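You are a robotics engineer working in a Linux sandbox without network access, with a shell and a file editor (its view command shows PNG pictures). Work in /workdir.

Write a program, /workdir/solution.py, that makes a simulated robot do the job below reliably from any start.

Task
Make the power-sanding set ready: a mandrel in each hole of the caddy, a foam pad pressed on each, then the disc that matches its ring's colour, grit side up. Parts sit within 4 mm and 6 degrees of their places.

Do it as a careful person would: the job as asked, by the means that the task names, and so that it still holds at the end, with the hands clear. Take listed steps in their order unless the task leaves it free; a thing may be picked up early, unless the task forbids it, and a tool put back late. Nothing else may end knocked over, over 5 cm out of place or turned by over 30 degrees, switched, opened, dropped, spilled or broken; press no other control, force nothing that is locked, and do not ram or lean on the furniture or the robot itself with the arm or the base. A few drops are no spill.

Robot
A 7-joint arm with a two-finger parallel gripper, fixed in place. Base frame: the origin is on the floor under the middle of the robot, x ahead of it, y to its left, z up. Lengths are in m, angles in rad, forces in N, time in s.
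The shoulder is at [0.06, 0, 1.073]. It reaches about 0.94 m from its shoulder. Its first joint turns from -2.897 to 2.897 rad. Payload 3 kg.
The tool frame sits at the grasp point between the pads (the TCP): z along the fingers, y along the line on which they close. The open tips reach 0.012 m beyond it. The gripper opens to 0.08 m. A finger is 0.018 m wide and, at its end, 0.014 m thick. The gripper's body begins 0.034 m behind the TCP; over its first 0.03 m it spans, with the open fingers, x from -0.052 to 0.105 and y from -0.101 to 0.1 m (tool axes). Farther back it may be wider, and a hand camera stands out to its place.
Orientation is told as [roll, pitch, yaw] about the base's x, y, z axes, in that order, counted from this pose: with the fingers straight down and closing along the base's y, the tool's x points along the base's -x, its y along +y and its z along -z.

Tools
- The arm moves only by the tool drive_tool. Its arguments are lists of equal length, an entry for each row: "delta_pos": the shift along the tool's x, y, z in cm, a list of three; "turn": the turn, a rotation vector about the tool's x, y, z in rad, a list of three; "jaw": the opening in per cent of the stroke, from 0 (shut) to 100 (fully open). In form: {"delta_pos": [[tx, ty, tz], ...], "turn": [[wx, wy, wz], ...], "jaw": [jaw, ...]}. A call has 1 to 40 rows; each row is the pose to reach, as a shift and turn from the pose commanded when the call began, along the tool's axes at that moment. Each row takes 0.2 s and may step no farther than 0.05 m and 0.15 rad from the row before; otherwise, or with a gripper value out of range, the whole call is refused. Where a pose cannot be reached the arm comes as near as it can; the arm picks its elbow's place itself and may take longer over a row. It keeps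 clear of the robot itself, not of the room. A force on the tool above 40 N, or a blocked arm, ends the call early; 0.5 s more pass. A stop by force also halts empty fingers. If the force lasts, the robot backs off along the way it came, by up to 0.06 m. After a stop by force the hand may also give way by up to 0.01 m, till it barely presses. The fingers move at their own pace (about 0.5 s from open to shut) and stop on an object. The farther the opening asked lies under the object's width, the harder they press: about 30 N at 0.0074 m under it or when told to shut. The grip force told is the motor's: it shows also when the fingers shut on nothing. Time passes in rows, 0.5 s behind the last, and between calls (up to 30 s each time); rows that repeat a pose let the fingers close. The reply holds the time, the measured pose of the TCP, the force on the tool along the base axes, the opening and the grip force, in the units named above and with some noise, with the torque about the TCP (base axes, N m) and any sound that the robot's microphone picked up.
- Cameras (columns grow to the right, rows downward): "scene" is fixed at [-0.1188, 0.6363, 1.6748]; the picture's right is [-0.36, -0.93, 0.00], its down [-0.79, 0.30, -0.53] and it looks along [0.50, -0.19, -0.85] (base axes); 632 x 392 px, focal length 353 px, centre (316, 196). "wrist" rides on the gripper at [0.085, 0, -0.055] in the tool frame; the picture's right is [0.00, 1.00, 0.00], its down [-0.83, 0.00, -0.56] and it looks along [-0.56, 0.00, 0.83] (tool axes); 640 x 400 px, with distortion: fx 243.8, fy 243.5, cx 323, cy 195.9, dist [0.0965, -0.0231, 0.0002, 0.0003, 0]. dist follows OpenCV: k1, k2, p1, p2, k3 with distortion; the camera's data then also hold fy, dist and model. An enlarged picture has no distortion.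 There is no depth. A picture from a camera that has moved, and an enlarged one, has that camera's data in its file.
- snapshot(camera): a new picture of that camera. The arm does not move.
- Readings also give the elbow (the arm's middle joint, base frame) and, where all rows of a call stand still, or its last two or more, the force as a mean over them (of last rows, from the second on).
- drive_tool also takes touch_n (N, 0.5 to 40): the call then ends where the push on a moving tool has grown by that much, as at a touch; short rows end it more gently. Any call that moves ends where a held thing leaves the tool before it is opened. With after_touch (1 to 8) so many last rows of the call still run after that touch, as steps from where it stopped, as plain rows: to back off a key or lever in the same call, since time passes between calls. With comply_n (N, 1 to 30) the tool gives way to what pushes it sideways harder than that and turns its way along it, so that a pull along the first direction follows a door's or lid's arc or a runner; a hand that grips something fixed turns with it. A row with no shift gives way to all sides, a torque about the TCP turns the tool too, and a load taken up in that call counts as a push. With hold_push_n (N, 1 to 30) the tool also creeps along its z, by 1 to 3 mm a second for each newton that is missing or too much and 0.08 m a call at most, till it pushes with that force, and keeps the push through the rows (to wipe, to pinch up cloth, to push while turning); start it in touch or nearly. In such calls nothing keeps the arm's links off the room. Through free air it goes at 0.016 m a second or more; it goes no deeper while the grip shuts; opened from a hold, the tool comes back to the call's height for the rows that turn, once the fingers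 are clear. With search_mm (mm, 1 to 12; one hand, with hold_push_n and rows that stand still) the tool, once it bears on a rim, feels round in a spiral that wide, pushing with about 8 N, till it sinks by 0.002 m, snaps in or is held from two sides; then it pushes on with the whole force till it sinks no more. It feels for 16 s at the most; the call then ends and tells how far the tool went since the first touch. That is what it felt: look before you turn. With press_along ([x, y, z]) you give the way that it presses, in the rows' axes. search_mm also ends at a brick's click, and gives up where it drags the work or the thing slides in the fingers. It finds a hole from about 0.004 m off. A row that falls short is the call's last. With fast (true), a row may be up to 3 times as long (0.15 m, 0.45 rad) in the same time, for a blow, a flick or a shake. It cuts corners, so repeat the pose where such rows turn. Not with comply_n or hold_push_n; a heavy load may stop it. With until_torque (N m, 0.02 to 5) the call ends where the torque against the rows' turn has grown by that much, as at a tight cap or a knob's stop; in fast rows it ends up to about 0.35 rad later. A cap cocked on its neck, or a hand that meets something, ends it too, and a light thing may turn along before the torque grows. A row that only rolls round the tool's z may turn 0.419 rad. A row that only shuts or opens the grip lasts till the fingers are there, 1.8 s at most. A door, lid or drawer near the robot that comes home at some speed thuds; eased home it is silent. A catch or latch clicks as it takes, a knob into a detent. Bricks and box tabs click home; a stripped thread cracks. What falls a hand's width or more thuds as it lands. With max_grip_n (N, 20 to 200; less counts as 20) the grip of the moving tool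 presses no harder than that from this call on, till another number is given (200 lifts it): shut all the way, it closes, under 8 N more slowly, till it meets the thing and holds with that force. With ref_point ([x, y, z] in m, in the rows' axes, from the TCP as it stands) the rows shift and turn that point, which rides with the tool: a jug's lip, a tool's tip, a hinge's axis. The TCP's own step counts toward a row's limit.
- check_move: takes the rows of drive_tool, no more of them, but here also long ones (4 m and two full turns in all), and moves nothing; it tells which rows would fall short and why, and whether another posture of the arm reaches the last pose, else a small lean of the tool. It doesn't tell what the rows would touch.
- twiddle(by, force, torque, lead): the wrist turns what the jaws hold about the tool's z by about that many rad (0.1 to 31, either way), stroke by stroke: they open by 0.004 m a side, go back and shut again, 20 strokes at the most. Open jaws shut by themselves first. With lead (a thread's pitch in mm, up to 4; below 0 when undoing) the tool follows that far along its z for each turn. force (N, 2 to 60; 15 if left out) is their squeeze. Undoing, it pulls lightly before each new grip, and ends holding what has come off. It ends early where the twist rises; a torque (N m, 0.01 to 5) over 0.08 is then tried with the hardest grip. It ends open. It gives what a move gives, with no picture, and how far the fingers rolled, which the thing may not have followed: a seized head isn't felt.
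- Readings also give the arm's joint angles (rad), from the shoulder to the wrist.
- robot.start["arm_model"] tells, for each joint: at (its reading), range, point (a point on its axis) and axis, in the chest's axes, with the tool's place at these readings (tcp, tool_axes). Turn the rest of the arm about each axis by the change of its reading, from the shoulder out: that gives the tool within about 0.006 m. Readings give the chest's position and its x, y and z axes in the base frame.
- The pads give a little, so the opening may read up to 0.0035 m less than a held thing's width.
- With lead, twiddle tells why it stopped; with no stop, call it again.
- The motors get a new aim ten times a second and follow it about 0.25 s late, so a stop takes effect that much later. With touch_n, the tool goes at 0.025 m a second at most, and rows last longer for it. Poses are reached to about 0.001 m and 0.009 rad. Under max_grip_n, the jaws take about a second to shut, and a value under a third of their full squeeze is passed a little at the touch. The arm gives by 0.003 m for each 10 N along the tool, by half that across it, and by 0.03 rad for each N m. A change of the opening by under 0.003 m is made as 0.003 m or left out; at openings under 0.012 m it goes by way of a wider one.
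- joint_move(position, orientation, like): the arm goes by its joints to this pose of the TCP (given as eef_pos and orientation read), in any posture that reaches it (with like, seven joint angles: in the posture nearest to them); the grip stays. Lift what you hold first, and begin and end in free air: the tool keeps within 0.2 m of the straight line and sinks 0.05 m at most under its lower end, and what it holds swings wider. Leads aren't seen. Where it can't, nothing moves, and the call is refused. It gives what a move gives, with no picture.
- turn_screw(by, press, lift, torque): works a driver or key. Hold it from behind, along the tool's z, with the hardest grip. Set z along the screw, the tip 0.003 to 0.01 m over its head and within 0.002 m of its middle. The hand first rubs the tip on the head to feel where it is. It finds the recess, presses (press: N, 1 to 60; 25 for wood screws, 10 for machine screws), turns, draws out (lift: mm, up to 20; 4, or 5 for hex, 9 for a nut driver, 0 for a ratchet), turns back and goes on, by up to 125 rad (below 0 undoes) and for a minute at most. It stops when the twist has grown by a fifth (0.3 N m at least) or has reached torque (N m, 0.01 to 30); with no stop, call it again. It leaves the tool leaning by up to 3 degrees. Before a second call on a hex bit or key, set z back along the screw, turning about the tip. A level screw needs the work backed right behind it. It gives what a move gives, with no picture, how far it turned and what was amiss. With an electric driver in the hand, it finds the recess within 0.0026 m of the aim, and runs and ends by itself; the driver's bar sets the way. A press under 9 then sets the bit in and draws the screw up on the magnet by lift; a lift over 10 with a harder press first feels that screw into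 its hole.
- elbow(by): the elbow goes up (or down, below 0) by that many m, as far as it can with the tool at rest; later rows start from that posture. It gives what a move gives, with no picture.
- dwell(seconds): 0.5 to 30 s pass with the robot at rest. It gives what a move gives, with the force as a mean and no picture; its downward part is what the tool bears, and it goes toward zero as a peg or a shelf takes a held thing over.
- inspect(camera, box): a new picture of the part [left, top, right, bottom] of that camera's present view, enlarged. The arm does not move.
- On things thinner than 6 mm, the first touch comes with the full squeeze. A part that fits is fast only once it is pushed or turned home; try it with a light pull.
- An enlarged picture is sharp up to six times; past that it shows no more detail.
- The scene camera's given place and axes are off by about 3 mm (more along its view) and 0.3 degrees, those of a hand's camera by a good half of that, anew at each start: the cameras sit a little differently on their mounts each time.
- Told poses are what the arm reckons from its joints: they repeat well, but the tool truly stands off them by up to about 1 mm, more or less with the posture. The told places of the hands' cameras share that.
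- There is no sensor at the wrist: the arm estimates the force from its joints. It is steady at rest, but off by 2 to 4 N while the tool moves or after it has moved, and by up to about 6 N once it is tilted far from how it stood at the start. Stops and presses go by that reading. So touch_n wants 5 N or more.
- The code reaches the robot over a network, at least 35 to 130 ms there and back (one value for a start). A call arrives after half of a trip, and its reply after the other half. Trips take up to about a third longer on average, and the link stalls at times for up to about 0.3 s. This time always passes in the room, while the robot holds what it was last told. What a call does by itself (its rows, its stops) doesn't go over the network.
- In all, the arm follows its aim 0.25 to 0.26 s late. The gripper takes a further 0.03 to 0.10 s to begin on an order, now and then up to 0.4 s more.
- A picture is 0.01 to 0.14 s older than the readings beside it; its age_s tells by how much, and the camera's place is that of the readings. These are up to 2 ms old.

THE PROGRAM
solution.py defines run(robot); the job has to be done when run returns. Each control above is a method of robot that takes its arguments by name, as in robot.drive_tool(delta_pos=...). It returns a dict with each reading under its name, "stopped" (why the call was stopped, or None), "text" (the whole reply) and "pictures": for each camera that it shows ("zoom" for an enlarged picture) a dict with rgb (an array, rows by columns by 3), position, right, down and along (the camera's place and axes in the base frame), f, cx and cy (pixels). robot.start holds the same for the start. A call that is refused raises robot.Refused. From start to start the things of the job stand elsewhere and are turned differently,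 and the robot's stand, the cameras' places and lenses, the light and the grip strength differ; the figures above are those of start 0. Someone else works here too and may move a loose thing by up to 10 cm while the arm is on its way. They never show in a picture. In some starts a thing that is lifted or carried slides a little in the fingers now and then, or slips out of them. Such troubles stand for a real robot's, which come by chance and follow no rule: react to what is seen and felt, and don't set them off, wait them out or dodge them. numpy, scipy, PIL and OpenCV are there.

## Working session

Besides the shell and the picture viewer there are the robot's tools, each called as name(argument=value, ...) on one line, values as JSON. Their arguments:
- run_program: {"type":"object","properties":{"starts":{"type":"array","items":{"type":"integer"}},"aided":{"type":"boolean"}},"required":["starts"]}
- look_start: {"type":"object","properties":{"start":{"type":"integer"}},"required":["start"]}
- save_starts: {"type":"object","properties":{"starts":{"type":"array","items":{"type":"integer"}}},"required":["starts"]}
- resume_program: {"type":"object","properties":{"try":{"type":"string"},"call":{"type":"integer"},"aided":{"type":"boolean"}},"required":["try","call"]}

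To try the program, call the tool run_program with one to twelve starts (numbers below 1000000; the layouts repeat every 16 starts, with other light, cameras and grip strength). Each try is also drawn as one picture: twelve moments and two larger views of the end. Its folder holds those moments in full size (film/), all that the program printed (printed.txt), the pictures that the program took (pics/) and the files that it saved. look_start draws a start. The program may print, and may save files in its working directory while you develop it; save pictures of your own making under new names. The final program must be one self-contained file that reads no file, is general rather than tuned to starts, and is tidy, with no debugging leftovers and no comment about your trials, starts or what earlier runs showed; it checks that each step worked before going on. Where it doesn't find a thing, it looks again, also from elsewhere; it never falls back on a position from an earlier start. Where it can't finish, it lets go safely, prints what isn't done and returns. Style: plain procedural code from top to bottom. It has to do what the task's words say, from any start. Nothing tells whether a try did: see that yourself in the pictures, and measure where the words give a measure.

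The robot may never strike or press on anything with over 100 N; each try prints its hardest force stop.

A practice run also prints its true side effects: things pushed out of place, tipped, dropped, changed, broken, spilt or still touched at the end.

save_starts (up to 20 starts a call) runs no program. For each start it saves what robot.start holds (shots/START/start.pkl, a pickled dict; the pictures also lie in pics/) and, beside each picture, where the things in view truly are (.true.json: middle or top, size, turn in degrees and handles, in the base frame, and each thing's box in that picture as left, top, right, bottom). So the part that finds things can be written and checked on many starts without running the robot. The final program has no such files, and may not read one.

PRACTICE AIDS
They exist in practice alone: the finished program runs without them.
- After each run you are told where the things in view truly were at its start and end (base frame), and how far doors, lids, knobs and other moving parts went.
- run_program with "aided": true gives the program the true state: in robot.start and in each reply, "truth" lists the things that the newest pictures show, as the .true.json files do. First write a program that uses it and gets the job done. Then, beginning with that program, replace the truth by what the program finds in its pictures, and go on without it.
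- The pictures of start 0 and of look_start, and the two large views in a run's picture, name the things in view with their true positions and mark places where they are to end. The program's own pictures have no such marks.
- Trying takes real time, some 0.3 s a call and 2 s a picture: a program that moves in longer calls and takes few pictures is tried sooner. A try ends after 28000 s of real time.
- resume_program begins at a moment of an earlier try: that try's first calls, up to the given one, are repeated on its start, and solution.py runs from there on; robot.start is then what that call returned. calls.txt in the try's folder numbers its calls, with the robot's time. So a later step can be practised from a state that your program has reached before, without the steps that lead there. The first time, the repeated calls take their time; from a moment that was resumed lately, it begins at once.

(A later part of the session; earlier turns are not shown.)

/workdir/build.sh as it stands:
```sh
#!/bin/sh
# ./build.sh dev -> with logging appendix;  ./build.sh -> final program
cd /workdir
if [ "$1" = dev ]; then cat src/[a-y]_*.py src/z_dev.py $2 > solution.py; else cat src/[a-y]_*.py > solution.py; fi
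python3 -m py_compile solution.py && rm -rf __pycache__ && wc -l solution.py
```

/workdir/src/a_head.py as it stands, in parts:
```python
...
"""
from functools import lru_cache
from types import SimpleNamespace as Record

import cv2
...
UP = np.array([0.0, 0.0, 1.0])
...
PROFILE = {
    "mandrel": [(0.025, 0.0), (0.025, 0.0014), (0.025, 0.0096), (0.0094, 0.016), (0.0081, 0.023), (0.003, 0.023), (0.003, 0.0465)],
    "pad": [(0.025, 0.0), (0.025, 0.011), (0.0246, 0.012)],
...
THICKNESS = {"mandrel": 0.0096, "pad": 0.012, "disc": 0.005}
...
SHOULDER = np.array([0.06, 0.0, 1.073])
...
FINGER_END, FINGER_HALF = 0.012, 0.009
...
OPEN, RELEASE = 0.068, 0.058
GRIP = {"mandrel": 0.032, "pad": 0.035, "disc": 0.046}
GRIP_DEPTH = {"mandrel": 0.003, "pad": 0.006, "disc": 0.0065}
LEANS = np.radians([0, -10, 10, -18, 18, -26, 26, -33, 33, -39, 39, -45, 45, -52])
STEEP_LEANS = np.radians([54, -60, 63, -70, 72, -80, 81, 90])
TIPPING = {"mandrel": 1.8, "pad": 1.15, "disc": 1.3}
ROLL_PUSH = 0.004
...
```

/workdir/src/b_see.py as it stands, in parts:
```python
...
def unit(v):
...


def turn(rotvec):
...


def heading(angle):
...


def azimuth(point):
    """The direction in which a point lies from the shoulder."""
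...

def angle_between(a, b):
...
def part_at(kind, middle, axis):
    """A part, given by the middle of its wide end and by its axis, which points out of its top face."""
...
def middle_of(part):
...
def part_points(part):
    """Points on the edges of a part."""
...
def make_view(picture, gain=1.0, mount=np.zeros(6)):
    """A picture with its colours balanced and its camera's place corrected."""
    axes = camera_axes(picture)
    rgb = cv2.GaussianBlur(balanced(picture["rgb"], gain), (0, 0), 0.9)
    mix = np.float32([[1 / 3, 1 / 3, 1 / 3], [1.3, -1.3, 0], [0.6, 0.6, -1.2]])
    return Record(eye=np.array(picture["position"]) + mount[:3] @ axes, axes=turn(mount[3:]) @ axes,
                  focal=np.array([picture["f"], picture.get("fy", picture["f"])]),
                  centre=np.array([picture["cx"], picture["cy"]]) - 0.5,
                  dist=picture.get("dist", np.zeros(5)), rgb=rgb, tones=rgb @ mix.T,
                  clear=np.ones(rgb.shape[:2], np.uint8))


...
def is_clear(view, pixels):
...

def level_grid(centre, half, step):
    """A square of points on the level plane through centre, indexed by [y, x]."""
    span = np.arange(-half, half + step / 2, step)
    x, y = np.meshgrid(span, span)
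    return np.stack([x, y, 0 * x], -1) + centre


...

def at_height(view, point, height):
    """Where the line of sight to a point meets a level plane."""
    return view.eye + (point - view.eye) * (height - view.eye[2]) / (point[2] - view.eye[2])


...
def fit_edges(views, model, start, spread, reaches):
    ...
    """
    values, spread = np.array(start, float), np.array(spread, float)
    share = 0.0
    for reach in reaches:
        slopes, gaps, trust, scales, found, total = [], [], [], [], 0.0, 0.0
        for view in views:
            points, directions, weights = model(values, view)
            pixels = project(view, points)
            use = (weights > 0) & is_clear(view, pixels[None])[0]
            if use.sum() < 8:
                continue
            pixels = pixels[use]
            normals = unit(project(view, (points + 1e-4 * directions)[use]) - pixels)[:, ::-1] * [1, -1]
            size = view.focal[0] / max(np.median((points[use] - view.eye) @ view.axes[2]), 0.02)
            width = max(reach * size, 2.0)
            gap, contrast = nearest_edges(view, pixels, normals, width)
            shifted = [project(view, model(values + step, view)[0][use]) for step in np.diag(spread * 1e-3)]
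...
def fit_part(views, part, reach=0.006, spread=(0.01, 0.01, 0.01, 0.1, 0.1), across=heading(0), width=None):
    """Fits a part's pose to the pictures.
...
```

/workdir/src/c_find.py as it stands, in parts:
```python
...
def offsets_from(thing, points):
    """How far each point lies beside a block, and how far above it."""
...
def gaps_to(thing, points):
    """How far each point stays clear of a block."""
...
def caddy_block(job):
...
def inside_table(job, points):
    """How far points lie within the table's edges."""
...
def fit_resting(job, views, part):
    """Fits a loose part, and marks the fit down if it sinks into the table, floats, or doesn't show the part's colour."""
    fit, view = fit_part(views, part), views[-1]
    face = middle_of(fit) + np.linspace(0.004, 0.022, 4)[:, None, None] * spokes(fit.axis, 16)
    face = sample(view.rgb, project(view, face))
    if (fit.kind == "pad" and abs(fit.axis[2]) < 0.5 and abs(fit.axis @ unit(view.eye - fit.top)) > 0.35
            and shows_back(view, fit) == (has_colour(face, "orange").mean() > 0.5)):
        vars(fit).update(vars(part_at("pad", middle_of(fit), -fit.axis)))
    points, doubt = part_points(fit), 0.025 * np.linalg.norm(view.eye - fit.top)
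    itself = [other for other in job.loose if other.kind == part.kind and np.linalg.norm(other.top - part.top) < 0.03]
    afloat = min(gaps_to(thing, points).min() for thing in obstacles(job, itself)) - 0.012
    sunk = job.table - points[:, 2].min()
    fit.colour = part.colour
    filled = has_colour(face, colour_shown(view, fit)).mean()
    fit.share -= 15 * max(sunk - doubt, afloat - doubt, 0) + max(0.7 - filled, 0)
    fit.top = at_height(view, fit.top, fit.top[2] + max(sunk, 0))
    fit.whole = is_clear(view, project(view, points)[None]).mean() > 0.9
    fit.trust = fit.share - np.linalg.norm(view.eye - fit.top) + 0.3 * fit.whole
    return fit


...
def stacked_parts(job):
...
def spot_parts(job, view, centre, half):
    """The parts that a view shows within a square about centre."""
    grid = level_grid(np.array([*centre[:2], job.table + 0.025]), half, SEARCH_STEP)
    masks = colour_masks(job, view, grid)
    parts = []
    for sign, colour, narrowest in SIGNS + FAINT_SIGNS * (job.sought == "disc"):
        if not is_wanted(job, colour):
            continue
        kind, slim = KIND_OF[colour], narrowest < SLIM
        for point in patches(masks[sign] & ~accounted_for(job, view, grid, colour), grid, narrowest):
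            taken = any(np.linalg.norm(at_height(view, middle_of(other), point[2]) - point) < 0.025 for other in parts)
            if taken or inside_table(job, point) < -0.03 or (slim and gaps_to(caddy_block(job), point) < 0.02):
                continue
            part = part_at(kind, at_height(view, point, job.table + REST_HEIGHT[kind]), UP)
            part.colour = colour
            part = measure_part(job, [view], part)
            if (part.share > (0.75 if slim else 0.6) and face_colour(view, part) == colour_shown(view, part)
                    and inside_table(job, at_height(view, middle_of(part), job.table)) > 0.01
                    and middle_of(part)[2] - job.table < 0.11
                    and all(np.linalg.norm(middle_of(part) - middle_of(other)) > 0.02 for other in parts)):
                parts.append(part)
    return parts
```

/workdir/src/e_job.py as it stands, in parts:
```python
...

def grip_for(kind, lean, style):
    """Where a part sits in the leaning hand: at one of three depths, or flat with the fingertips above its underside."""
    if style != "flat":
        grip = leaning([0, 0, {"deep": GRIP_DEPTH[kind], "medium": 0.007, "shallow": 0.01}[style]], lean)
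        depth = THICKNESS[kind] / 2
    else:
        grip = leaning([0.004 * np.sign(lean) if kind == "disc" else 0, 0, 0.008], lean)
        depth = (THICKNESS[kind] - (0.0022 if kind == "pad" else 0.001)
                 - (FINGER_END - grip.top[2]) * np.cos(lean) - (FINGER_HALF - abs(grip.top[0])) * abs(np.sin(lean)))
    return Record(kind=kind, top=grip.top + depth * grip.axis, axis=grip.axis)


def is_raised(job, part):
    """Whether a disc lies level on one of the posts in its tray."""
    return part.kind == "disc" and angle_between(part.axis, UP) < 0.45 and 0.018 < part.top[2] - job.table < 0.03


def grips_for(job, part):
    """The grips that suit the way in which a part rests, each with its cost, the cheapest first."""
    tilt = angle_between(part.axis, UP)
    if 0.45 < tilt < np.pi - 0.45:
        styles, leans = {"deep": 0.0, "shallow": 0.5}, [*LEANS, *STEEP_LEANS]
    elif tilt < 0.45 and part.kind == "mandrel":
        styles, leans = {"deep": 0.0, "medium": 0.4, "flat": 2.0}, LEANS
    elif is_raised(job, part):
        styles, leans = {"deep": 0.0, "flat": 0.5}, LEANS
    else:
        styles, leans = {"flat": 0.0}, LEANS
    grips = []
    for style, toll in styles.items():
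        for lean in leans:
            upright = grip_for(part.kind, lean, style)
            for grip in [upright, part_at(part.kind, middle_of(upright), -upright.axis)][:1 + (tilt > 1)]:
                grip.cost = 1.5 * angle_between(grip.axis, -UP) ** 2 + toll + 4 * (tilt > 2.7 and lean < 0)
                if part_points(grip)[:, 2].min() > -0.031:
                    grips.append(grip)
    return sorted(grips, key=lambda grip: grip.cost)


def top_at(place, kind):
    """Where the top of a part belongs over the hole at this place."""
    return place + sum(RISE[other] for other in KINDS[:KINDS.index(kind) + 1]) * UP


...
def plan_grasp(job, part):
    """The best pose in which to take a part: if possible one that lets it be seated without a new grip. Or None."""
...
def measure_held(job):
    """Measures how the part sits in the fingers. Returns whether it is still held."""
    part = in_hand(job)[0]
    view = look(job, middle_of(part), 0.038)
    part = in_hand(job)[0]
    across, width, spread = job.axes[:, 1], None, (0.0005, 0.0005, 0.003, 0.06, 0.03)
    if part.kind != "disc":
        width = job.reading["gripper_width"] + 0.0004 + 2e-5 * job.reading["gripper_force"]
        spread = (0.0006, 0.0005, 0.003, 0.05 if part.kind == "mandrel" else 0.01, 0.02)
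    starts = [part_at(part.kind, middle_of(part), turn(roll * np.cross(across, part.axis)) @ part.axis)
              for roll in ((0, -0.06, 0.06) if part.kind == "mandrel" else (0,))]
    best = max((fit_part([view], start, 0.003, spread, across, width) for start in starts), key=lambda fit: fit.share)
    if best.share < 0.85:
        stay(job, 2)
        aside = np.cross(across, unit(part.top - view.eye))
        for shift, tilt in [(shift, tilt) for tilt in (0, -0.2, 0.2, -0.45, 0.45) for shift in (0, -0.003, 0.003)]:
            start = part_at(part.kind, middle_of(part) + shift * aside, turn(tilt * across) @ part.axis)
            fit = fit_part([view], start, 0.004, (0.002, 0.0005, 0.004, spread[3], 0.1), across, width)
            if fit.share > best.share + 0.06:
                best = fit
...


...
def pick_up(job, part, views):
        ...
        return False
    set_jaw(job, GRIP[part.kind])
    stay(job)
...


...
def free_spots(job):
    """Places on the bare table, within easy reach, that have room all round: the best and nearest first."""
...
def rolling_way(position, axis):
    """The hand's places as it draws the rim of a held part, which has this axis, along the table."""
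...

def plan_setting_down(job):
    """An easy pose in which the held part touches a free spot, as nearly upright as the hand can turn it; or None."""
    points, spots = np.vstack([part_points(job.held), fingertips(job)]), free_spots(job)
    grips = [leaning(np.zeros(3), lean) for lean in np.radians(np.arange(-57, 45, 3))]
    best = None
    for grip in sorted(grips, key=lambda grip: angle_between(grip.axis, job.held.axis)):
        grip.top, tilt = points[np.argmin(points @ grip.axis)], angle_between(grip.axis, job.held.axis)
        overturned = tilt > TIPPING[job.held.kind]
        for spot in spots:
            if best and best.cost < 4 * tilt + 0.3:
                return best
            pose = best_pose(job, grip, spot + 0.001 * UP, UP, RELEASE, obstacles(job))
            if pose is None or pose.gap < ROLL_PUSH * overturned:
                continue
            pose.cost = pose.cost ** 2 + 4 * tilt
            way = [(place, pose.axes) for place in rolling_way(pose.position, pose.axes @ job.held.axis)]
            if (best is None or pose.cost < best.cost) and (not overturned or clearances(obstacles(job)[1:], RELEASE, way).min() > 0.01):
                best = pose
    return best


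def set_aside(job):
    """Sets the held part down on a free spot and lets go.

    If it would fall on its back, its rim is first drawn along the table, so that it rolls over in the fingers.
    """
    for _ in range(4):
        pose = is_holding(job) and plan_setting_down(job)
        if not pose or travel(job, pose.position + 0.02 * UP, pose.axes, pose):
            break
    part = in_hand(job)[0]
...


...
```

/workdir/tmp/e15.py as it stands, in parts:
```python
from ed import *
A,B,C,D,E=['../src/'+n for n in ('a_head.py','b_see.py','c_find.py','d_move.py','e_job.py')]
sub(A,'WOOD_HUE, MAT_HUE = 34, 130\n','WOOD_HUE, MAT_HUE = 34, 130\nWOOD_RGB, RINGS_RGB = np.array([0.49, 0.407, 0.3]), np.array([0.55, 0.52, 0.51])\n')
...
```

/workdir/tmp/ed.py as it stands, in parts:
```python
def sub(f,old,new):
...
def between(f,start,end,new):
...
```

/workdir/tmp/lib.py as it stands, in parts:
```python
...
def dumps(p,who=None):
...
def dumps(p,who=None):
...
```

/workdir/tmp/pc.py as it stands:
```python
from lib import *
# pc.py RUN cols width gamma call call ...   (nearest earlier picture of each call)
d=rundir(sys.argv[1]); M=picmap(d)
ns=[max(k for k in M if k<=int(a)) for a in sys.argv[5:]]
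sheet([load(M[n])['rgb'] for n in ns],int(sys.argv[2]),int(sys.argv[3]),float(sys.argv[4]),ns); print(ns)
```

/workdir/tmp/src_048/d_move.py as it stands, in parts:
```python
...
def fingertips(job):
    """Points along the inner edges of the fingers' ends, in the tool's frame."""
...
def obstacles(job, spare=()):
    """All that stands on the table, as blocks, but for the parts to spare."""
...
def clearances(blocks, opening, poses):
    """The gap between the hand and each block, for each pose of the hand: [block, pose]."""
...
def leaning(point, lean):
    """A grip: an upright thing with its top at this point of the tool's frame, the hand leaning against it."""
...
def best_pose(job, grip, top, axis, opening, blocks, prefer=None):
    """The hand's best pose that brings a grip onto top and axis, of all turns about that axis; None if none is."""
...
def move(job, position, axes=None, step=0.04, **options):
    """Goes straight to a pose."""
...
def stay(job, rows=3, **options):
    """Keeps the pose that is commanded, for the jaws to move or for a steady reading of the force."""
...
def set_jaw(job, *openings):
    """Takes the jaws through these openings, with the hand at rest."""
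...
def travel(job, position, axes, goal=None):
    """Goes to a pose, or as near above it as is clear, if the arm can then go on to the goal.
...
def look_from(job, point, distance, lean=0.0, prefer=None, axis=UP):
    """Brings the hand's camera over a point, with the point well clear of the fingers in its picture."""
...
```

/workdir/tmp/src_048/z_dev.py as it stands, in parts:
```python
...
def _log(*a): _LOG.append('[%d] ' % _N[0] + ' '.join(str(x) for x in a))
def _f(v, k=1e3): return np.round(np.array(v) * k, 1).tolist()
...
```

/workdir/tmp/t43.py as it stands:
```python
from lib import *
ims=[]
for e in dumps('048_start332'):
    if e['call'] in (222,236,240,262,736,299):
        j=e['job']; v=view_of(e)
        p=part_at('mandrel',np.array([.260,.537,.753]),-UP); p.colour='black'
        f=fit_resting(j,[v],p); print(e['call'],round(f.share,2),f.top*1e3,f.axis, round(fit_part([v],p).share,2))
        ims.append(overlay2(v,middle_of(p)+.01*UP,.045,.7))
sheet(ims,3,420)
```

```bash
cd /workdir/tmp && cat > e16.py <<'E'
from ed import *
A,B,C,D,E='a_head.py','b_see.py','c_find.py','d_move.py','e_job.py'
sub(A,'[(0.025, 0.0), (0.025, 0.0014), (0.025, 0.0096), (0.0094, 0.016), (0.0081, 0.023), (0.003, 0.023), (0.003, 0.0465)],',
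 '[(0.025, 0.0), (0.025, 0.0014), (0.025, 0.01), (0.0089, 0.0162), (0.0081, 0.0232),\n                (0.003, 0.0232), (0.003, 0.0465)],')
sub(A,'"disc": 0.046}\nGRIP_DEPTH = {"mandrel": 0.003, "pad": 0.006, "disc": 0.0065}','"disc": 0.046, "shank": 0.002}\nGRIP_DEPTH = {"mandrel": 0.003, "pad": 0.006, "disc": 0.0065, "shank": 0.04}')
sub(A,'TIPPING = {','LYING = {"mandrel": 1.04, "pad": 0.0, "disc": 0.0}\nTIPPING = {')
# occlusion
sub(B,'clear=np.ones(rgb.shape[:2], np.uint8))','clear=np.ones(rgb.shape[:2], np.uint8), covers=[])')
sub(B,'''def level_grid(''','''def is_covered(view, points):
    """Which points lie behind the top of one of the blocks that are noted as the view's covers."""
    covered = np.zeros(len(points), bool)
    for thing in view.covers:
        beside, _ = offsets_from(thing, at_height(view, points, thing.centre[2]))
        covered |= (beside < 0.002) & (points[:, 2] < thing.centre[2] - 0.003)
    return covered


def level_grid(''')
sub(B,'''def at_height(view, point, height):
    """Where the line of sight to a point meets a level plane."""
    return view.eye + (point - view.eye) * (height - view.eye[2]) / (point[2] - view.eye[2])''','''def at_height(view, points, height):
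    """Where the lines of sight to points meet a level plane."""
    return view.eye + (points - view.eye) * (height - view.eye[2]) / (points[..., 2:] - view.eye[2])''')
sub(B,'use = (weights > 0) & is_clear(view, pixels[None])[0]','use = (weights > 0) & is_clear(view, pixels[None])[0] & ~is_covered(view, points)')
sub(C,'''    fit, view = fit_part(views, part), views[-1]
''','''    covers = [thing for thing in [*job.trays, caddy_block(job)]
              if thing.centre[2] > job.table + 0.02 and gaps_to(thing, middle_of(part)) < 0.05]
    fit, view = fit_part([Record(**{**vars(view), "covers": covers}) for view in views], part), views[-1]
''')
sub(C,'''                    and middle_of(part)[2] - job.table < 0.11
''','''                    and middle_of(part)[2] - job.table < 0.11 and all(gaps_to(wall, part.top) > 0 for wall in job.walls)
''')
# shank grip
between(E,'def grip_for(','def top_at(','''def grip_for(kind, lean, style):
    """Where a part sits in the leaning hand: at one of three depths, or flat with the fingertips above its underside."""
    if style != "flat":
        grip = leaning([0, 0, {"deep": GRIP_DEPTH[kind], "medium": 0.007, "shallow": 0.01}[style]], lean)
        depth = THICKNESS[kind] / 2
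    else:
        grip = leaning([0.004 * np.sign(lean) if kind == "disc" else 0, 0, 0.008], lean)
        depth = (THICKNESS[kind] - (0.0022 if kind == "pad" else 0.001)
                 - (FINGER_END - grip.top[2]) * np.cos(lean) - (FINGER_HALF - abs(grip.top[0])) * abs(np.sin(lean)))
    return Record(kind=kind, top=grip.top + depth * grip.axis, axis=grip.axis, jaw=GRIP[kind])


def turned_over(grip):
    return Record(**vars(part_at(grip.kind, middle_of(grip), -grip.axis)), jaw=grip.jaw)


def shank_grip(lean):
    """Where an overturned mandrel sits in the leaning hand that holds it by its shank."""
    axis = -leaning(np.zeros(3), lean).axis
    return Record(kind="mandrel", top=GRIP_DEPTH["shank"] * axis, axis=axis, jaw=GRIP["shank"])


def is_raised(job, part):
    """Whether a disc lies level on one of the posts in its tray."""
    return part.kind == "disc" and angle_between(part.axis, UP) < 0.45 and 0.018 < part.top[2] - job.table < 0.03


def grips_for(job, part):
    """The grips that suit the way in which a part rests, each with its cost, the cheapest first."""
    tilt = angle_between(part.axis, UP)
    if 0.45 < tilt < np.pi - 0.45:
        styles, leans = {"deep": 0.0, "shallow": 0.5}, [*LEANS, *STEEP_LEANS]
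    elif tilt < 0.45 and part.kind == "mandrel":
        styles, leans = {"deep": 0.0, "medium": 0.4, "flat": 2.0}, LEANS
    elif is_raised(job, part):
        styles, leans = {"deep": 0.0, "flat": 0.5}, LEANS
    else:
        styles, leans = {"flat": 0.0}, LEANS
    grips = [(grip_for(part.kind, lean, style), toll) for style, toll in styles.items() for lean in leans]
    if tilt > 1:
        grips += [(turned_over(grip), toll) for grip, toll in grips]
    if tilt > 1.8 and part.kind == "mandrel":
        grips += [(shank_grip(lean), -2.0) for lean in leans]
    for grip, toll in grips:
        grip.cost = 1.5 * angle_between(grip.axis, -UP) ** 2 + toll + 4 * (tilt > 2.7 and grip.axis[0] < -0.01)
    return sorted((grip for grip, _ in grips if part_points(grip)[:, 2].min() > -0.031), key=lambda grip: grip.cost)


''')
sub(E,'set_jaw(job, GRIP[part.kind])','set_jaw(job, grip.jaw)')
sub(E,'''    if part.kind != "disc":
        width =''','''    if part.kind != "disc" and job.jaw > GRIP["shank"]:
        width =''')
between(E,'def plan_setting_down(','def set_aside(','''def plan_setting_down(job):
    """An easy pose in which the held part touches a free spot, or None.

    The part is turned as nearly as the hand can to the way it will lie, with its top face toward the robot.
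    """
    def misfit(grip):
        return 4 * abs(angle_between(grip.axis, job.held.axis) - LYING[job.held.kind])

    points, spots = np.vstack([part_points(job.held), fingertips(job)]), free_spots(job)
    best = None
    for grip in sorted((leaning(np.zeros(3), lean) for lean in np.radians(np.arange(-57, 45, 3))), key=misfit):
        grip.top = points[np.argmin(points @ grip.axis)]
        overturned = angle_between(grip.axis, job.held.axis) > TIPPING[job.held.kind]
        facing = np.pi * (np.cross(grip.axis, job.held.axis)[1] > 0) if job.held.kind == "mandrel" else None
        for spot in spots:
            if best and best.cost < misfit(grip) + 0.3:
                return best
            pose = best_pose(job, grip, spot + 0.001 * UP, UP, RELEASE, obstacles(job), facing)
            if pose is None or pose.gap < ROLL_PUSH * overturned:
                continue
            pose.cost = pose.cost ** 2 + misfit(grip)
            way = [(place, pose.axes) for place in rolling_way(pose.position, pose.axes @ job.held.axis)]
            if overturned and clearances(obstacles(job)[1:], RELEASE, way).min() < 0.01:
                continue
            if best is None or pose.cost < best.cost:
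                best = pose
    return best


''')
E
python3 e16.py && python3 t43.py && cat > t45.py <<'E'
from lib import *
e=[e for e in dumps('048_start345') if e['call']==279][0]; j=e['job']; j.robot=None
for L,shank in [(54,0),(72,0),(90,0),(0,0),(-60,0),(-90,0),(45,1),(0,1),(-45,1),(90,1)]:
    g=shank_grip(np.radians(L)) if shank else grip_for('mandrel',np.radians(L),'deep')
    j.held=Record(kind='mandrel',colour='black',top=g.top,axis=g.axis); t=time.process_time()
    p=plan_setting_down(j); a=p.axes@g.axis
    print(L,shank,'tilt %.0f'%np.degrees(angle_between(a,UP)),'facing %.0f'%np.degrees(angle_between(unit(a*[1,1,0]),-heading(azimuth(p.position)))),'cost %.2f'%p.cost,p.position,'t %.1f'%(time.process_time()-t))
e=[e for e in dumps('048_start332') if e['call']==240][0]; j=e['job']
p=part_at('mandrel',np.array([.260,.537,.753]),-UP); p.colour='black'; j.loose=[]
g=plan_grasp(j,p); print(g.grip,g.gap,g.cost)
E
python3 t45.py
```

```text
222 0.67 [259.88 537.16 748.08] [ 0.    0.01 -1.  ] 0.62
236 0.74 [259.88 537.21 747.75] [ 0.    0.01 -1.  ] 0.69
240 0.78 [259.86 537.18 747.88] [-0.01 -0.   -1.  ] 0.59
262 0.76 [259.7  537.13 748.09] [-0.01  0.   -1.  ] 0.56
299 0.78 [259.82 537.18 747.79] [-0.01  0.   -1.  ] 0.57
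736 0.69 [259.86 537.15 747.57] [ 0.   -0.01 -1.  ] 0.56
54 0 tilt 60 facing 131 cost 0.19 [0.1  0.71 0.77] t 0.0
72 0 tilt 60 facing 109 cost 0.06 [0.1  0.71 0.77] t 0.0
90 0 tilt 63 facing 101 cost 0.46 [0.1  0.71 0.77] t 0.4
0 0 tilt 51 facing 52 cost 0.96 [0.15 0.65 0.77] t 0.5
-60 0 tilt 60 facing 48 cost 0.04 [0.09 0.72 0.77] t 0.0
-90 0 tilt 60 facing 79 cost 0.09 [0.1  0.71 0.77] t 0.0
45 1 tilt 87 facing 80 cost 2.29 [0.09 0.71 0.76] t 0.7
0 1 tilt 123 facing 125 cost 5.06 [0.12 0.63 0.78] t 0.4
-45 1 tilt 105 facing 124 cost 3.34 [ 0.76 -0.04  0.77] t 1.0
90 1 tilt 78 facing 37 cost 1.51 [0.16 0.73 0.76] t 2.3
namespace(kind='mandrel', top=array([ 0.02, -0.  ,  0.03]), axis=array([ 0.54, -0.  ,  0.84]), jaw=0.002, cost=np.float64(7.8737167362564815)) 0.005287955652964249 17.328411169777056
```

```bash
cd /workdir/tmp && cat > e17.py <<'E'
from ed import *
A,B,C,D,E='a_head.py','b_see.py','c_find.py','d_move.py','e_job.py'
sub(E,'''            pose.cost = pose.cost ** 2 + misfit(grip)
            way = [(place, pose.axes) for place in rolling_way(pose.position, pose.axes @ job.held.axis)]
''','''            axis = pose.axes @ job.held.axis
            pose.cost = pose.cost ** 2 + misfit(grip) + 2 * max(axis @ heading(azimuth(spot)) + 0.3, 0) * (facing is not None)
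            way = [(place, pose.axes) for place in rolling_way(pose.position, axis)]
''')
E
python3 e17.py && cat >> t45.py <<'E'
e=[e for e in dumps('048_start345') if e['call']==279][0]; j=e['job']; j.robot=None; j.held=None
for r in (.5,.6,.7):
  row=[]
  for f in (0,45,90,135,180,-135,-90,-45):
    az=1.35; p=part_at('mandrel',np.array([*(SHOULDER+r*heading(az))[:2],.7625]),turn(1.04*np.cross(UP,-heading(az+np.radians(f))))@UP); p.colour='black'; j.loose=[]; j.trays=[]
    g=plan_grasp(j,p); row.append('%.1f'%g.cost if g else 'None')
  print(r,row)
E
python3 t45.py
```

```text
54 0 tilt 60 facing 39 cost 0.04 [0.14 0.72 0.77] t 0.0
72 0 tilt 60 facing 39 cost 0.04 [0.14 0.72 0.77] t 0.0
90 0 tilt 63 facing 69 cost 0.43 [0.14 0.72 0.77] t 0.4
0 0 tilt 51 facing 52 cost 0.96 [0.15 0.65 0.77] t 0.5
-60 0 tilt 60 facing 48 cost 0.04 [0.09 0.72 0.77] t 0.0
-90 0 tilt 60 facing 68 cost 0.09 [0.15 0.71 0.77] t 0.0
45 1 tilt 90 facing 80 cost 2.58 [0.09 0.71 0.76] t 0.9
0 1 tilt 129 facing 78 cost 5.23 [0.11 0.71 0.78] t 0.7
-45 1 tilt 108 facing 52 cost 3.40 [0.16 0.69 0.78] t 1.1
90 1 tilt 78 facing 37 cost 1.51 [0.16 0.73 0.76] t 2.4
namespace(kind='mandrel', top=array([ 0.02, -0.  ,  0.03]), axis=array([ 0.54, -0.  ,  0.84]), jaw=0.002, cost=np.float64(7.8737167362564815)) 0.005287955652964249 17.328411169777056
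0.5 ['2.6', '3.1', '0.8', '0.7', '0.6', '0.5', '0.6', '1.8']
0.6 ['2.2', '2.7', '0.8', '0.7', '0.6', '0.6', '0.6', '1.4']
0.7 ['1.8', '2.7', '0.8', '1.8', '3.5', '2.7', '2.9', '0.9']
```

```bash
cd /workdir/tmp && cat > e18.py <<'E'
from ed import *
A,B,C,D,E='a_head.py','b_see.py','c_find.py','d_move.py','e_job.py'
sub(A,'from functools import lru_cache\n','from functools import lru_cache\nfrom itertools import product\n')
between(E,'def plan_setting_down(','def set_aside(','''def regrip_cost(job, spot, axis):
    """How awkward a mandrel is to take again, once it has fallen over on a spot in the direction of its axis."""
    lying = turn(LYING["mandrel"] * unit(np.cross(UP, axis) + 1e-9)) @ UP
    poses = [best_pose(job, grip_for("mandrel", lean, "deep"), spot + 0.025 * UP, lying, OPEN, obstacles(job))
             for lean in (-0.6, 0.6)]
    return min([3.0] + [pose.cost for pose in poses if pose])


def plan_setting_down(job):
    """An easy pose in which the held part touches a free spot, turned as nearly as can be to the way it will lie; or None."""
    def misfit(grip):
        return 4 * abs(angle_between(grip.axis, job.held.axis) - LYING[job.held.kind])

    points, spots = np.vstack([part_points(job.held), fingertips(job)]), free_spots(job)
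    best = None
    for grip in sorted((leaning(np.zeros(3), lean) for lean in np.radians(np.arange(-57, 45, 3))), key=misfit):
        grip.top = points[np.argmin(points @ grip.axis)]
        overturned = angle_between(grip.axis, job.held.axis) > TIPPING[job.held.kind]
        for spot, prefer in product(spots, (1.6, -1.2)):
            if best and best.cost < misfit(grip) + 0.4:
                return best
            pose = best_pose(job, grip, spot + 0.001 * UP, UP, RELEASE, obstacles(job), prefer)
            if pose is None or pose.gap < ROLL_PUSH * overturned:
                continue
            axis = pose.axes @ job.held.axis
            way = [(place, pose.axes) for place in rolling_way(pose.position, axis)]
            if overturned and clearances(obstacles(job)[1:], RELEASE, way).min() < 0.01:
                continue
            pose.cost = pose.cost ** 2 + misfit(grip) + (regrip_cost(job, spot, axis) if job.held.kind == "mandrel" else 0)
            if best is None or pose.cost < best.cost:
                best = pose
    return best


''')
E
python3 e18.py && python3 - <<'E'
s=open('t45.py').read()
s=s[:s.index("e=[e for e in dumps('048_start332')")]
s=s.replace("    print(L,shank,","    ly=part_at('mandrel',p.position*[1,1,0]+.7625*UP,turn(1.04*unit(np.cross(UP,a)))@UP); ly.colour='black'; h=j.held; j.held=None; g2=plan_grasp(j,ly)\n    print(L,shank,'regrasp',g2 and round(g2.cost,1),")
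open('t45.py','w').write(s)
E
python3 t45.py
```

```text
54 0 regrasp 2.3 tilt 60 facing 133 cost 0.33 [0.13 0.7  0.77] t 1.0
72 0 regrasp 1.1 tilt 60 facing 126 cost 0.39 [0.13 0.66 0.77] t 0.7
90 0 regrasp 1.7 tilt 63 facing 53 cost 0.62 [0.14 0.68 0.77] t 1.8
0 0 regrasp 0.9 tilt 51 facing 48 cost 1.44 [0.11 0.65 0.77] t 4.0
-60 0 regrasp 2.6 tilt 60 facing 48 cost 0.27 [0.09 0.72 0.77] t 0.8
-90 0 regrasp 1.6 tilt 60 facing 133 cost 0.33 [0.12 0.67 0.77] t 0.8
45 1 regrasp 1.8 tilt 90 facing 131 cost 2.73 [0.1  0.65 0.76] t 4.4
0 1 regrasp 1.1 tilt 123 facing 132 cost 5.45 [0.12 0.66 0.78] t 2.3
-45 1 regrasp 1.3 tilt 105 facing 132 cost 3.54 [0.11 0.65 0.77] t 2.3
90 1 regrasp 1.4 tilt 78 facing 40 cost 1.73 [0.12 0.69 0.76] t 9.8
```

```bash
cd /workdir && cat > tmp/toss.py <<'E'

_seat = seat; _TOSS = [0]
def seat(job):
    if job.held.kind == 'mandrel' and angle_between(job.held.axis, -UP) < 0.7 and _rng.random() < 0.6 and _TOSS[0] < 12:
        home = job.position.copy()
        for _ in range(30):
            spot = home + _rng.uniform(0.03, 0.10) * heading(_rng.uniform(0, 6.3)); spot[2] = job.table + _rng.uniform(0.085, 0.11)
            if inside_table(job, spot) < 0.07 or np.linalg.norm((spot - SHOULDER)[:2]) > 0.82: continue
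            if any(np.linalg.norm((p.top - spot)[:2]) < 0.07 for p in job.loose + stacked_parts(job)): continue
            pose = best_pose(job, job.held, spot, turn(_rng.uniform(0, 0.5) * heading(_rng.uniform(0, 6.3))) @ UP, OPEN, obstacles(job))
            if pose and pose.gap > 0.01 and travel(job, pose.position, pose.axes):
                _TOSS[0] += 1; _log('TOSS', _f(spot))
                set_jaw(job, OPEN); job.held = None; stay(job)
                move(job, np.array([*job.position[:2], job.table + 0.16]))
                look_from(job, np.array([*home[:2], job.caddy[2]]), 0.24)
                return None
    return _seat(job)
_fa = fit_all
def fit_all(job, kind):
    if kind == 'mandrel' and not getattr(job, 'once', 0):
        job.once = 1; _fa(job, kind)
def check_stacks(job): pass
def _judge(): return 'tosses %d' % _TOSS[0]
def print(*a): pass
E
./build.sh dev tmp/toss.py
```

```text
1873 solution.py
```

run_program(starts=[2056,2062,2021,2069,2096,2042,2006,2060], aided=true)

```text
start 2056: the program ran to its end; ended at 643 s after 433 calls; force stops 0; side effects: none; picture: runs/055_start2056/film.png
truly, at the start (base frame, m): mandrel caddy middle [0.546, 0.291, 0.758], turned -126.0 degrees; sanding mandrel middle [0.272, 0.401, 0.772], turned 2.0 degrees; foam pad middle [0.553, 0.075, 0.755], turned 133.0 degrees; abrasive disc middle [0.82, 0.185, 0.76], turned -45.0 degrees; sanding mandrel middle [0.124, 0.474, 0.763], turned -140.0 degrees; foam pad middle [0.63, 0.018, 0.755], turned -92.0 degrees; abrasive disc middle [0.709, 0.189, 0.76], turned -45.0 degrees; sanding mandrel middle [0.225, 0.551, 0.763], turned 73.0 degrees; foam pad middle [0.732, -0.088, 0.753], turned -48.0 degrees; abrasive disc middle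 [0.878, 0.126, 0.76], turned -45.0 degrees; sanding mandrel middle [0.367, 0.348, 0.757], turned -150.0 degrees; foam pad middle [0.655, 0.136, 0.755], turned -45.0 degrees; abrasive disc middle [0.824, 0.073, 0.76], turned -45.0 degrees; sanding mandrel middle [0.347, 0.664, 0.763], turned 136.0 degrees; foam pad middle [0.713, 0.077, 0.755], turned -45.0 degrees; abrasive disc middle [0.766, 0.131, 0.76], turned -45.0 degrees
truly, at the end (base frame, m): mandrel caddy middle [0.546, 0.286, 0.758], turned -126.0 degrees; sanding mandrel middle [0.59, 0.254, 0.776], turned -37.0 degrees; foam pad middle [0.553, 0.075, 0.755], turned 133.0 degrees; abrasive disc middle [0.82, 0.185, 0.76], turned -45.0 degrees; sanding mandrel middle [0.515, 0.309, 0.776], turned -168.0 degrees; foam pad middle [0.63, 0.018, 0.755], turned -92.0 degrees; abrasive disc middle [0.709, 0.189, 0.76], turned -45.0 degrees; sanding mandrel middle [0.542, 0.19, 0.776], turned -25.0 degrees; foam pad middle [0.732, -0.088, 0.753], turned -48.0 degrees; abrasive disc middle [0.878, 0.126, 0.76], turned -45.0 degrees; sanding mandrel middle [0.563, 0.373, 0.776], turned -177.0 degrees; foam pad middle [0.655, 0.136, 0.755], turned -45.0 degrees; abrasive disc middle [0.824, 0.073, 0.76], turned -45.0 degrees; sanding mandrel middle [0.468, 0.245, 0.776], turned 52.0 degrees; foam pad middle [0.713, 0.077, 0.755], turned -45.0 degrees; abrasive disc middle [0.766, 0.131, 0.76], turned -45.0 degrees

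start 2062: the program ran to its end; ended at 1761 s after 1007 calls; force stops 0; side effects: none; picture: runs/055_start2062/film.png
truly, at the start (base frame, m): mandrel caddy middle [0.676, 0.028, 0.758], turned -88.0 degrees; sanding mandrel middle [0.589, 0.447, 0.763], turned 105.0 degrees; foam pad middle [0.515, -0.137, 0.752], turned -41.0 degrees; abrasive disc middle [0.81, -0.258, 0.76], turned -90.0 degrees; sanding mandrel middle [0.622, 0.211, 0.772], turned -4.0 degrees; foam pad middle [0.539, -0.415, 0.746], turned 106.0 degrees; abrasive disc middle [0.734, -0.176, 0.76], turned -90.0 degrees; sanding mandrel middle [0.702, 0.345, 0.772], turned -90.0 degrees; foam pad middle [0.582, -0.34, 0.755], turned -90.0 degrees; abrasive disc middle [0.81, -0.34, 0.76], turned -90.0 degrees; sanding mandrel middle [0.533, 0.238, 0.763], turned -126.0 degrees; foam pad middle [0.658, -0.176, 0.755], turned -90.0 degrees; abrasive disc middle [0.734, -0.34, 0.76], turned -90.0 degrees; sanding mandrel middle [0.697, 0.442, 0.763], turned -127.0 degrees; foam pad middle [0.721, -0.416, 0.746], turned -76.0 degrees; abrasive disc middle [0.734, -0.258, 0.76], turned -90.0 degrees
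truly, at the end (base frame, m): mandrel caddy middle [0.676, 0.028, 0.758], turned -88.0 degrees; sanding mandrel middle [0.733, -0.05, 0.776], turned 84.0 degrees; foam pad middle [0.515, -0.137, 0.752], turned -41.0 degrees; abrasive disc middle [0.81, -0.258, 0.76], turned -90.0 degrees; sanding mandrel middle [0.727, 0.11, 0.776], turned -18.0 degrees; foam pad middle [0.539, -0.415, 0.746], turned 106.0 degrees; abrasive disc middle [0.734, -0.176, 0.76], turned -90.0 degrees; foam pad middle [0.582, -0.34, 0.755], turned -90.0 degrees; abrasive disc middle [0.81, -0.34, 0.76], turned -90.0 degrees; sanding mandrel middle [0.65, -0.597, 0.763], turned -20.0 degrees; foam pad middle [0.658, -0.176, 0.755], turned -90.0 degrees; abrasive disc middle [0.734, -0.34, 0.76], turned -90.0 degrees; sanding mandrel middle [0.641, -0.053, 0.776], turned -133.0 degrees; foam pad middle [0.721, -0.416, 0.746], turned -76.0 degrees; abrasive disc middle [0.734, -0.258, 0.76], turned -90.0 degrees; sanding mandrel middle [0.635, 0.107, 0.776], turned 158.0 degrees

start 2021: the program ran to its end; ended at 633 s after 417 calls; force stops 0; side effects: none; picture: runs/055_start2021/film.png
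truly, at the start (base frame, m): mandrel caddy middle [0.394, 0.28, 0.758], turned -149.0 degrees; sanding mandrel middle [0.091, 0.592, 0.763], turned 165.0 degrees; foam pad middle [0.498, 0.053, 0.755], turned 71.0 degrees; abrasive disc middle [0.739, 0.2, 0.76], turned -47.0 degrees; sanding mandrel middle [0.091, 0.474, 0.772], turned 119.0 degrees; foam pad middle [0.594, -0.019, 0.755], turned 36.0 degrees; abrasive disc middle [0.627, 0.208, 0.76], turned -47.0 degrees; sanding mandrel middle [0.169, 0.667, 0.763], turned -49.0 degrees; foam pad middle [0.651, -0.075, 0.751], turned -109.0 degrees; abrasive disc middle [0.794, 0.139, 0.76], turned -47.0 degrees; sanding mandrel middle [0.274, 0.478, 0.772], turned -49.0 degrees; foam pad middle [0.571, 0.156, 0.755], turned -47.0 degrees; abrasive disc middle [0.739, 0.088, 0.76], turned -47.0 degrees; sanding mandrel middle [0.239, 0.577, 0.772], turned -105.0 degrees; foam pad middle [0.627, 0.096, 0.755], turned -47.0 degrees; abrasive disc middle [0.683, 0.148, 0.76], turned -47.0 degrees
truly, at the end (base frame, m): mandrel caddy middle [0.394, 0.28, 0.758], turned -148.0 degrees; sanding mandrel middle [0.354, 0.192, 0.776], turned 60.0 degrees; foam pad middle [0.498, 0.053, 0.755], turned 71.0 degrees; abrasive disc middle [0.739, 0.2, 0.76], turned -47.0 degrees; sanding mandrel middle [0.491, 0.275, 0.776], turned 58.0 degrees; foam pad middle [0.594, -0.019, 0.755], turned 36.0 degrees; abrasive disc middle [0.627, 0.208, 0.76], turned -47.0 degrees; sanding mandrel middle [0.423, 0.234, 0.776], turned -101.0 degrees; foam pad middle [0.651, -0.075, 0.751], turned -109.0 degrees; abrasive disc middle [0.794, 0.139, 0.76], turned -47.0 degrees; sanding mandrel middle [0.443, 0.353, 0.776], turned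 -71.0 degrees; foam pad middle [0.571, 0.156, 0.755], turned -47.0 degrees; abrasive disc middle [0.739, 0.088, 0.76], turned -47.0 degrees; sanding mandrel middle [0.187, 0.508, 0.763], turned -121.0 degrees; foam pad middle [0.627, 0.096, 0.755], turned -47.0 degrees; abrasive disc middle [0.683, 0.148, 0.76], turned -47.0 degrees

start 2069: the program ran to its end; ended at 860 s after 539 calls; force stops 0; side effects: sm mandrel1 on the floor; picture: runs/055_start2069/film.png
truly, at the start (base frame, m): mandrel caddy middle [0.394, 0.28, 0.758], turned -149.0 degrees; sanding mandrel middle [0.091, 0.592, 0.763], turned 165.0 degrees; foam pad middle [0.498, 0.053, 0.755], turned 71.0 degrees; abrasive disc middle [0.739, 0.2, 0.76], turned -47.0 degrees; sanding mandrel middle [0.091, 0.474, 0.772], turned 119.0 degrees; foam pad middle [0.594, -0.019, 0.755], turned 36.0 degrees; abrasive disc middle [0.627, 0.208, 0.76], turned -47.0 degrees; sanding mandrel middle [0.169, 0.667, 0.763], turned -49.0 degrees; foam pad middle [0.651, -0.075, 0.751], turned -109.0 degrees; abrasive disc middle [0.794, 0.139, 0.76], turned -47.0 degrees; sanding mandrel middle [0.274, 0.478, 0.772], turned -49.0 degrees; foam pad middle [0.571, 0.156, 0.755], turned -47.0 degrees; abrasive disc middle [0.739, 0.088, 0.76], turned -47.0 degrees; sanding mandrel middle [0.239, 0.577, 0.772], turned -105.0 degrees; foam pad middle [0.627, 0.096, 0.755], turned -47.0 degrees; abrasive disc middle [0.683, 0.148, 0.76], turned -47.0 degrees
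truly, at the end (base frame, m): mandrel caddy middle [0.394, 0.28, 0.758], turned -148.0 degrees; sanding mandrel middle [0.422, 0.234, 0.776], turned 113.0 degrees; foam pad middle [0.498, 0.053, 0.755], turned 71.0 degrees; abrasive disc middle [0.739, 0.2, 0.76], turned -47.0 degrees; foam pad middle [0.594, -0.019, 0.755], turned 36.0 degrees; abrasive disc middle [0.627, 0.208, 0.76], turned -47.0 degrees; sanding mandrel middle [0.375, 0.312, 0.776], turned -78.0 degrees; foam pad middle [0.651, -0.075, 0.751], turned -109.0 degrees; abrasive disc middle [0.794, 0.139, 0.76], turned -47.0 degrees; sanding mandrel middle [0.443, 0.354, 0.776], turned 129.0 degrees; foam pad middle [0.571, 0.156, 0.755], turned -47.0 degrees; abrasive disc middle [0.739, 0.088, 0.76], turned -47.0 degrees; sanding mandrel middle [0.355, 0.192, 0.776], turned 30.0 degrees; foam pad middle [0.627, 0.096, 0.755], turned -47.0 degrees; abrasive disc middle [0.683, 0.148, 0.76], turned -47.0 degrees; sanding mandrel middle [0.491, 0.276, 0.776], turned 115.0 degrees

start 2096: the program ran to its end; ended at 1475 s after 808 calls; force stops 0; side effects: none; picture: runs/055_start2096/film.png
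truly, at the start (base frame, m): mandrel caddy middle [0.469, 0.53, 0.758], turned -45.0 degrees; sanding mandrel middle [0.178, 0.798, 0.763], turned 35.0 degrees; foam pad middle [0.464, 0.301, 0.751], turned -124.0 degrees; abrasive disc middle [0.755, 0.39, 0.76], turned -45.0 degrees; sanding mandrel middle [0.307, 0.619, 0.772], turned -126.0 degrees; foam pad middle [0.594, 0.229, 0.755], turned -45.0 degrees; abrasive disc middle [0.643, 0.395, 0.76], turned -45.0 degrees; sanding mandrel middle [0.101, 0.711, 0.763], turned -108.0 degrees; foam pad middle [0.652, 0.171, 0.755], turned -45.0 degrees; abrasive disc middle [0.813, 0.332, 0.76], turned -45.0 degrees; sanding mandrel middle [0.258, 0.49, 0.763], turned -148.0 degrees; foam pad middle [0.535, 0.266, 0.755], turned 130.0 degrees; abrasive disc middle [0.759, 0.279, 0.76], turned -45.0 degrees; sanding mandrel middle [0.269, 0.784, 0.772], turned -50.0 degrees; foam pad middle [0.648, 0.283, 0.755], turned -45.0 degrees; abrasive disc middle [0.701, 0.337, 0.76], turned -45.0 degrees
truly, at the end (base frame, m): mandrel caddy middle [0.47, 0.528, 0.758], turned -45.0 degrees; sanding mandrel middle [0.509, 0.567, 0.776], turned -33.0 degrees; foam pad middle [0.464, 0.301, 0.751], turned -124.0 degrees; abrasive disc middle [0.755, 0.39, 0.76], turned -45.0 degrees; sanding mandrel middle [0.565, 0.509, 0.776], turned -107.0 degrees; foam pad middle [0.594, 0.229, 0.755], turned -45.0 degrees; abrasive disc middle [0.643, 0.395, 0.76], turned -45.0 degrees; sanding mandrel middle [0.387, 0.559, 0.776], turned 171.0 degrees; foam pad middle [0.652, 0.171, 0.755], turned -45.0 degrees; abrasive disc middle [0.813, 0.332, 0.76], turned -45.0 degrees; sanding mandrel middle [0.851, 0.027, 0.763],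 turned 36.0 degrees; foam pad middle [0.535, 0.266, 0.755], turned 130.0 degrees; abrasive disc middle [0.759, 0.279, 0.76], turned -45.0 degrees; sanding mandrel middle [0.453, 0.623, 0.776], turned -64.0 degrees; foam pad middle [0.648, 0.283, 0.755], turned -45.0 degrees; abrasive disc middle [0.701, 0.337, 0.76], turned -45.0 degrees

start 2042: the program ran to its end; ended at 749 s after 509 calls; force stops 0; side effects: sm mandrel3 on the floor; picture: runs/055_start2042/film.png
truly, at the start (base frame, m): mandrel caddy middle [0.341, 0.383, 0.758], turned -57.0 degrees; sanding mandrel middle [0.053, 0.642, 0.763], turned 161.0 degrees; foam pad middle [0.389, 0.171, 0.755], turned -132.0 degrees; abrasive disc middle [0.649, 0.285, 0.76], turned -45.0 degrees; sanding mandrel middle [0.082, 0.448, 0.763], turned 134.0 degrees; foam pad middle [0.472, 0.111, 0.755], turned 9.0 degrees; abrasive disc middle [0.537, 0.289, 0.76], turned -45.0 degrees; sanding mandrel middle [0.229, 0.713, 0.772], turned 85.0 degrees; foam pad middle [0.495, 0.228, 0.755], turned -139.0 degrees; abrasive disc middle [0.707, 0.227, 0.76], turned -45.0 degrees; sanding mandrel middle [0.026, 0.515, 0.763], turned -2.0 degrees; foam pad middle [0.568, -0.022, 0.746], turned -90.0 degrees; abrasive disc middle [0.653, 0.173, 0.76], turned -45.0 degrees; sanding mandrel middle [0.166, 0.77, 0.763], turned -106.0 degrees; foam pad middle [0.573, 0.147, 0.755], turned 33.0 degrees; abrasive disc middle [0.595, 0.231, 0.76], turned -45.0 degrees
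truly, at the end (base frame, m): mandrel caddy middle [0.341, 0.383, 0.758], turned -57.0 degrees; sanding mandrel middle [0.265, 0.429, 0.776], turned -149.0 degrees; foam pad middle [0.389, 0.171, 0.755], turned -132.0 degrees; abrasive disc middle [0.649, 0.285, 0.76], turned -45.0 degrees; sanding mandrel middle [0.386, 0.412, 0.776], turned 96.0 degrees; foam pad middle [0.472, 0.111, 0.755], turned 9.0 degrees; abrasive disc middle [0.537, 0.289, 0.76], turned -45.0 degrees; sanding mandrel middle [0.43, 0.346, 0.776], turned 27.0 degrees; foam pad middle [0.495, 0.228, 0.755], turned -139.0 degrees; abrasive disc middle [0.707, 0.227, 0.76], turned -45.0 degrees; sanding mandrel middle [0.084, 0.589, 0.014], turned 107.0 degrees; foam pad middle [0.568, -0.022, 0.746], turned -90.0 degrees; abrasive disc middle [0.653, 0.173, 0.76], turned -45.0 degrees; sanding mandrel middle [0.353, 0.295, 0.776], turned -139.0 degrees; foam pad middle [0.573, 0.147, 0.755], turned 33.0 degrees; abrasive disc middle [0.595, 0.231, 0.76], turned -45.0 degrees

start 2006: the program ran to its end; ended at 34 s after 45 calls; force stops 0; side effects: none; picture: runs/055_start2006/film.png
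truly, at the start (base frame, m): mandrel caddy middle [0.304, 0.454, 0.758], turned -127.0 degrees; sanding mandrel middle [0.058, 0.768, 0.763], turned 154.0 degrees; foam pad middle [0.411, 0.245, 0.755], turned -3.0 degrees; abrasive disc middle [0.649, 0.359, 0.76], turned -44.0 degrees; foam pad middle [0.486, 0.181, 0.755], turned -16.0 degrees; abrasive disc middle [0.537, 0.361, 0.76], turned -44.0 degrees; sanding mandrel middle [0.122, 0.678, 0.772], turned -47.0 degrees; foam pad middle [0.541, 0.11, 0.755], turned -158.0 degrees; abrasive disc middle [0.708, 0.302, 0.76], turned -44.0 degrees; sanding mandrel middle [0.183, 0.612, 0.772], turned -47.0 degrees; foam pad middle [0.484, 0.306, 0.755], turned -44.0 degrees; abrasive disc middle [0.655, 0.248, 0.76], turned -44.0 degrees; sanding mandrel middle [0.16, 0.854, 0.763], turned 115.0 degrees; foam pad middle [0.544, 0.25, 0.755], turned -44.0 degrees; abrasive disc middle [0.596, 0.304, 0.76], turned -44.0 degrees; sanding mandrel middle [0.308, 0.761, 0.763], turned 26.0 degrees
truly, at the end (base frame, m): mandrel caddy middle [0.304, 0.454, 0.758], turned -127.0 degrees; sanding mandrel middle [0.058, 0.768, 0.763], turned 154.0 degrees; foam pad middle [0.411, 0.245, 0.755], turned -3.0 degrees; abrasive disc middle [0.649, 0.359, 0.76], turned -44.0 degrees; sanding mandrel middle [0.08, 0.539, 0.772], turned 144.0 degrees; foam pad middle [0.486, 0.181, 0.755], turned -16.0 degrees; abrasive disc middle [0.537, 0.361, 0.76], turned -44.0 degrees; sanding mandrel middle [0.122, 0.678, 0.772], turned -47.0 degrees; foam pad middle [0.541, 0.11, 0.755], turned -158.0 degrees; abrasive disc middle [0.708, 0.302, 0.76], turned -44.0 degrees; sanding mandrel middle [0.183, 0.612, 0.772], turned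 -47.0 degrees; foam pad middle [0.484, 0.306, 0.755], turned -44.0 degrees; abrasive disc middle [0.655, 0.248, 0.76], turned -44.0 degrees; sanding mandrel middle [0.16, 0.854, 0.763], turned 115.0 degrees; foam pad middle [0.544, 0.25, 0.755], turned -44.0 degrees; abrasive disc middle [0.596, 0.304, 0.76], turned -44.0 degrees

start 2060: the program ran to its end; ended at 831 s after 558 calls; force stops 0; side effects: none; picture: runs/055_start2060/film.png
truly, at the start (base frame, m): mandrel caddy middle [0.39, 0.399, 0.758], turned -47.0 degrees; sanding mandrel middle [0.201, 0.603, 0.772], turned -172.0 degrees; foam pad middle [0.466, 0.199, 0.755], turned 165.0 degrees; abrasive disc middle [0.708, 0.298, 0.76], turned -44.0 degrees; sanding mandrel middle [0.159, 0.451, 0.763], turned 178.0 degrees; foam pad middle [0.558, 0.12, 0.755], turned -108.0 degrees; abrasive disc middle [0.596, 0.3, 0.76], turned -44.0 degrees; sanding mandrel middle [0.122, 0.704, 0.763], turned 36.0 degrees; foam pad middle [0.615, 0.04, 0.755], turned 129.0 degrees; abrasive disc middle [0.767, 0.241, 0.76], turned -44.0 degrees; sanding mandrel middle [0.285, 0.576, 0.772], turned -44.0 degrees; foam pad middle [0.525, 0.269, 0.755], turned -57.0 degrees; abrasive disc middle [0.715, 0.187, 0.76], turned -44.0 degrees; foam pad middle [0.603, 0.189, 0.755], turned -44.0 degrees; abrasive disc middle [0.655, 0.243, 0.76], turned -44.0 degrees; sanding mandrel middle [0.447, 0.598, 0.763], turned -55.0 degrees
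truly, at the end (base frame, m): mandrel caddy middle [0.39, 0.399, 0.758], turned -47.0 degrees; sanding mandrel middle [0.484, 0.376, 0.776], turned 142.0 degrees; foam pad middle [0.466, 0.199, 0.755], turned 165.0 degrees; abrasive disc middle [0.708, 0.298, 0.76], turned -44.0 degrees; sanding mandrel middle [0.308, 0.432, 0.776], turned 13.0 degrees; foam pad middle [0.558, 0.12, 0.755], turned -108.0 degrees; abrasive disc middle [0.596, 0.3, 0.76], turned -44.0 degrees; sanding mandrel middle [0.416, 0.314, 0.776], turned 115.0 degrees; foam pad middle [0.615, 0.04, 0.755], turned 129.0 degrees; abrasive disc middle [0.767, 0.241, 0.76], turned -44.0 degrees; sanding mandrel middle [0.43, 0.435, 0.776], turned -8.0 degrees; foam pad middle [0.525, 0.269, 0.755], turned -57.0 degrees; abrasive disc middle [0.715, 0.187, 0.76], turned -44.0 degrees; sanding mandrel middle [0.362, 0.372, 0.776], turned -178.0 degrees; foam pad middle [0.603, 0.189, 0.755], turned -44.0 degrees; abrasive disc middle [0.655, 0.243, 0.76], turned -44.0 degrees
```

```bash
cd /workdir/tmp; cat ../runs/055_start2006/log.txt | cut -c1-200 | head -20; python3 pc.py 055_start2006 4 400 1 4 8 11 14 17 20 23 26
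```

```text
[15] study_table FAILED
[30] study_table FAILED
[45] study_table FAILED
[45] stacks [0, 0, 0, 0, 0, 0]
[45] end: clock 33.6 cpu 13
[45] RESULT tosses 0
[3, 6, 9, 12, 15, 18, 21, 24]
```

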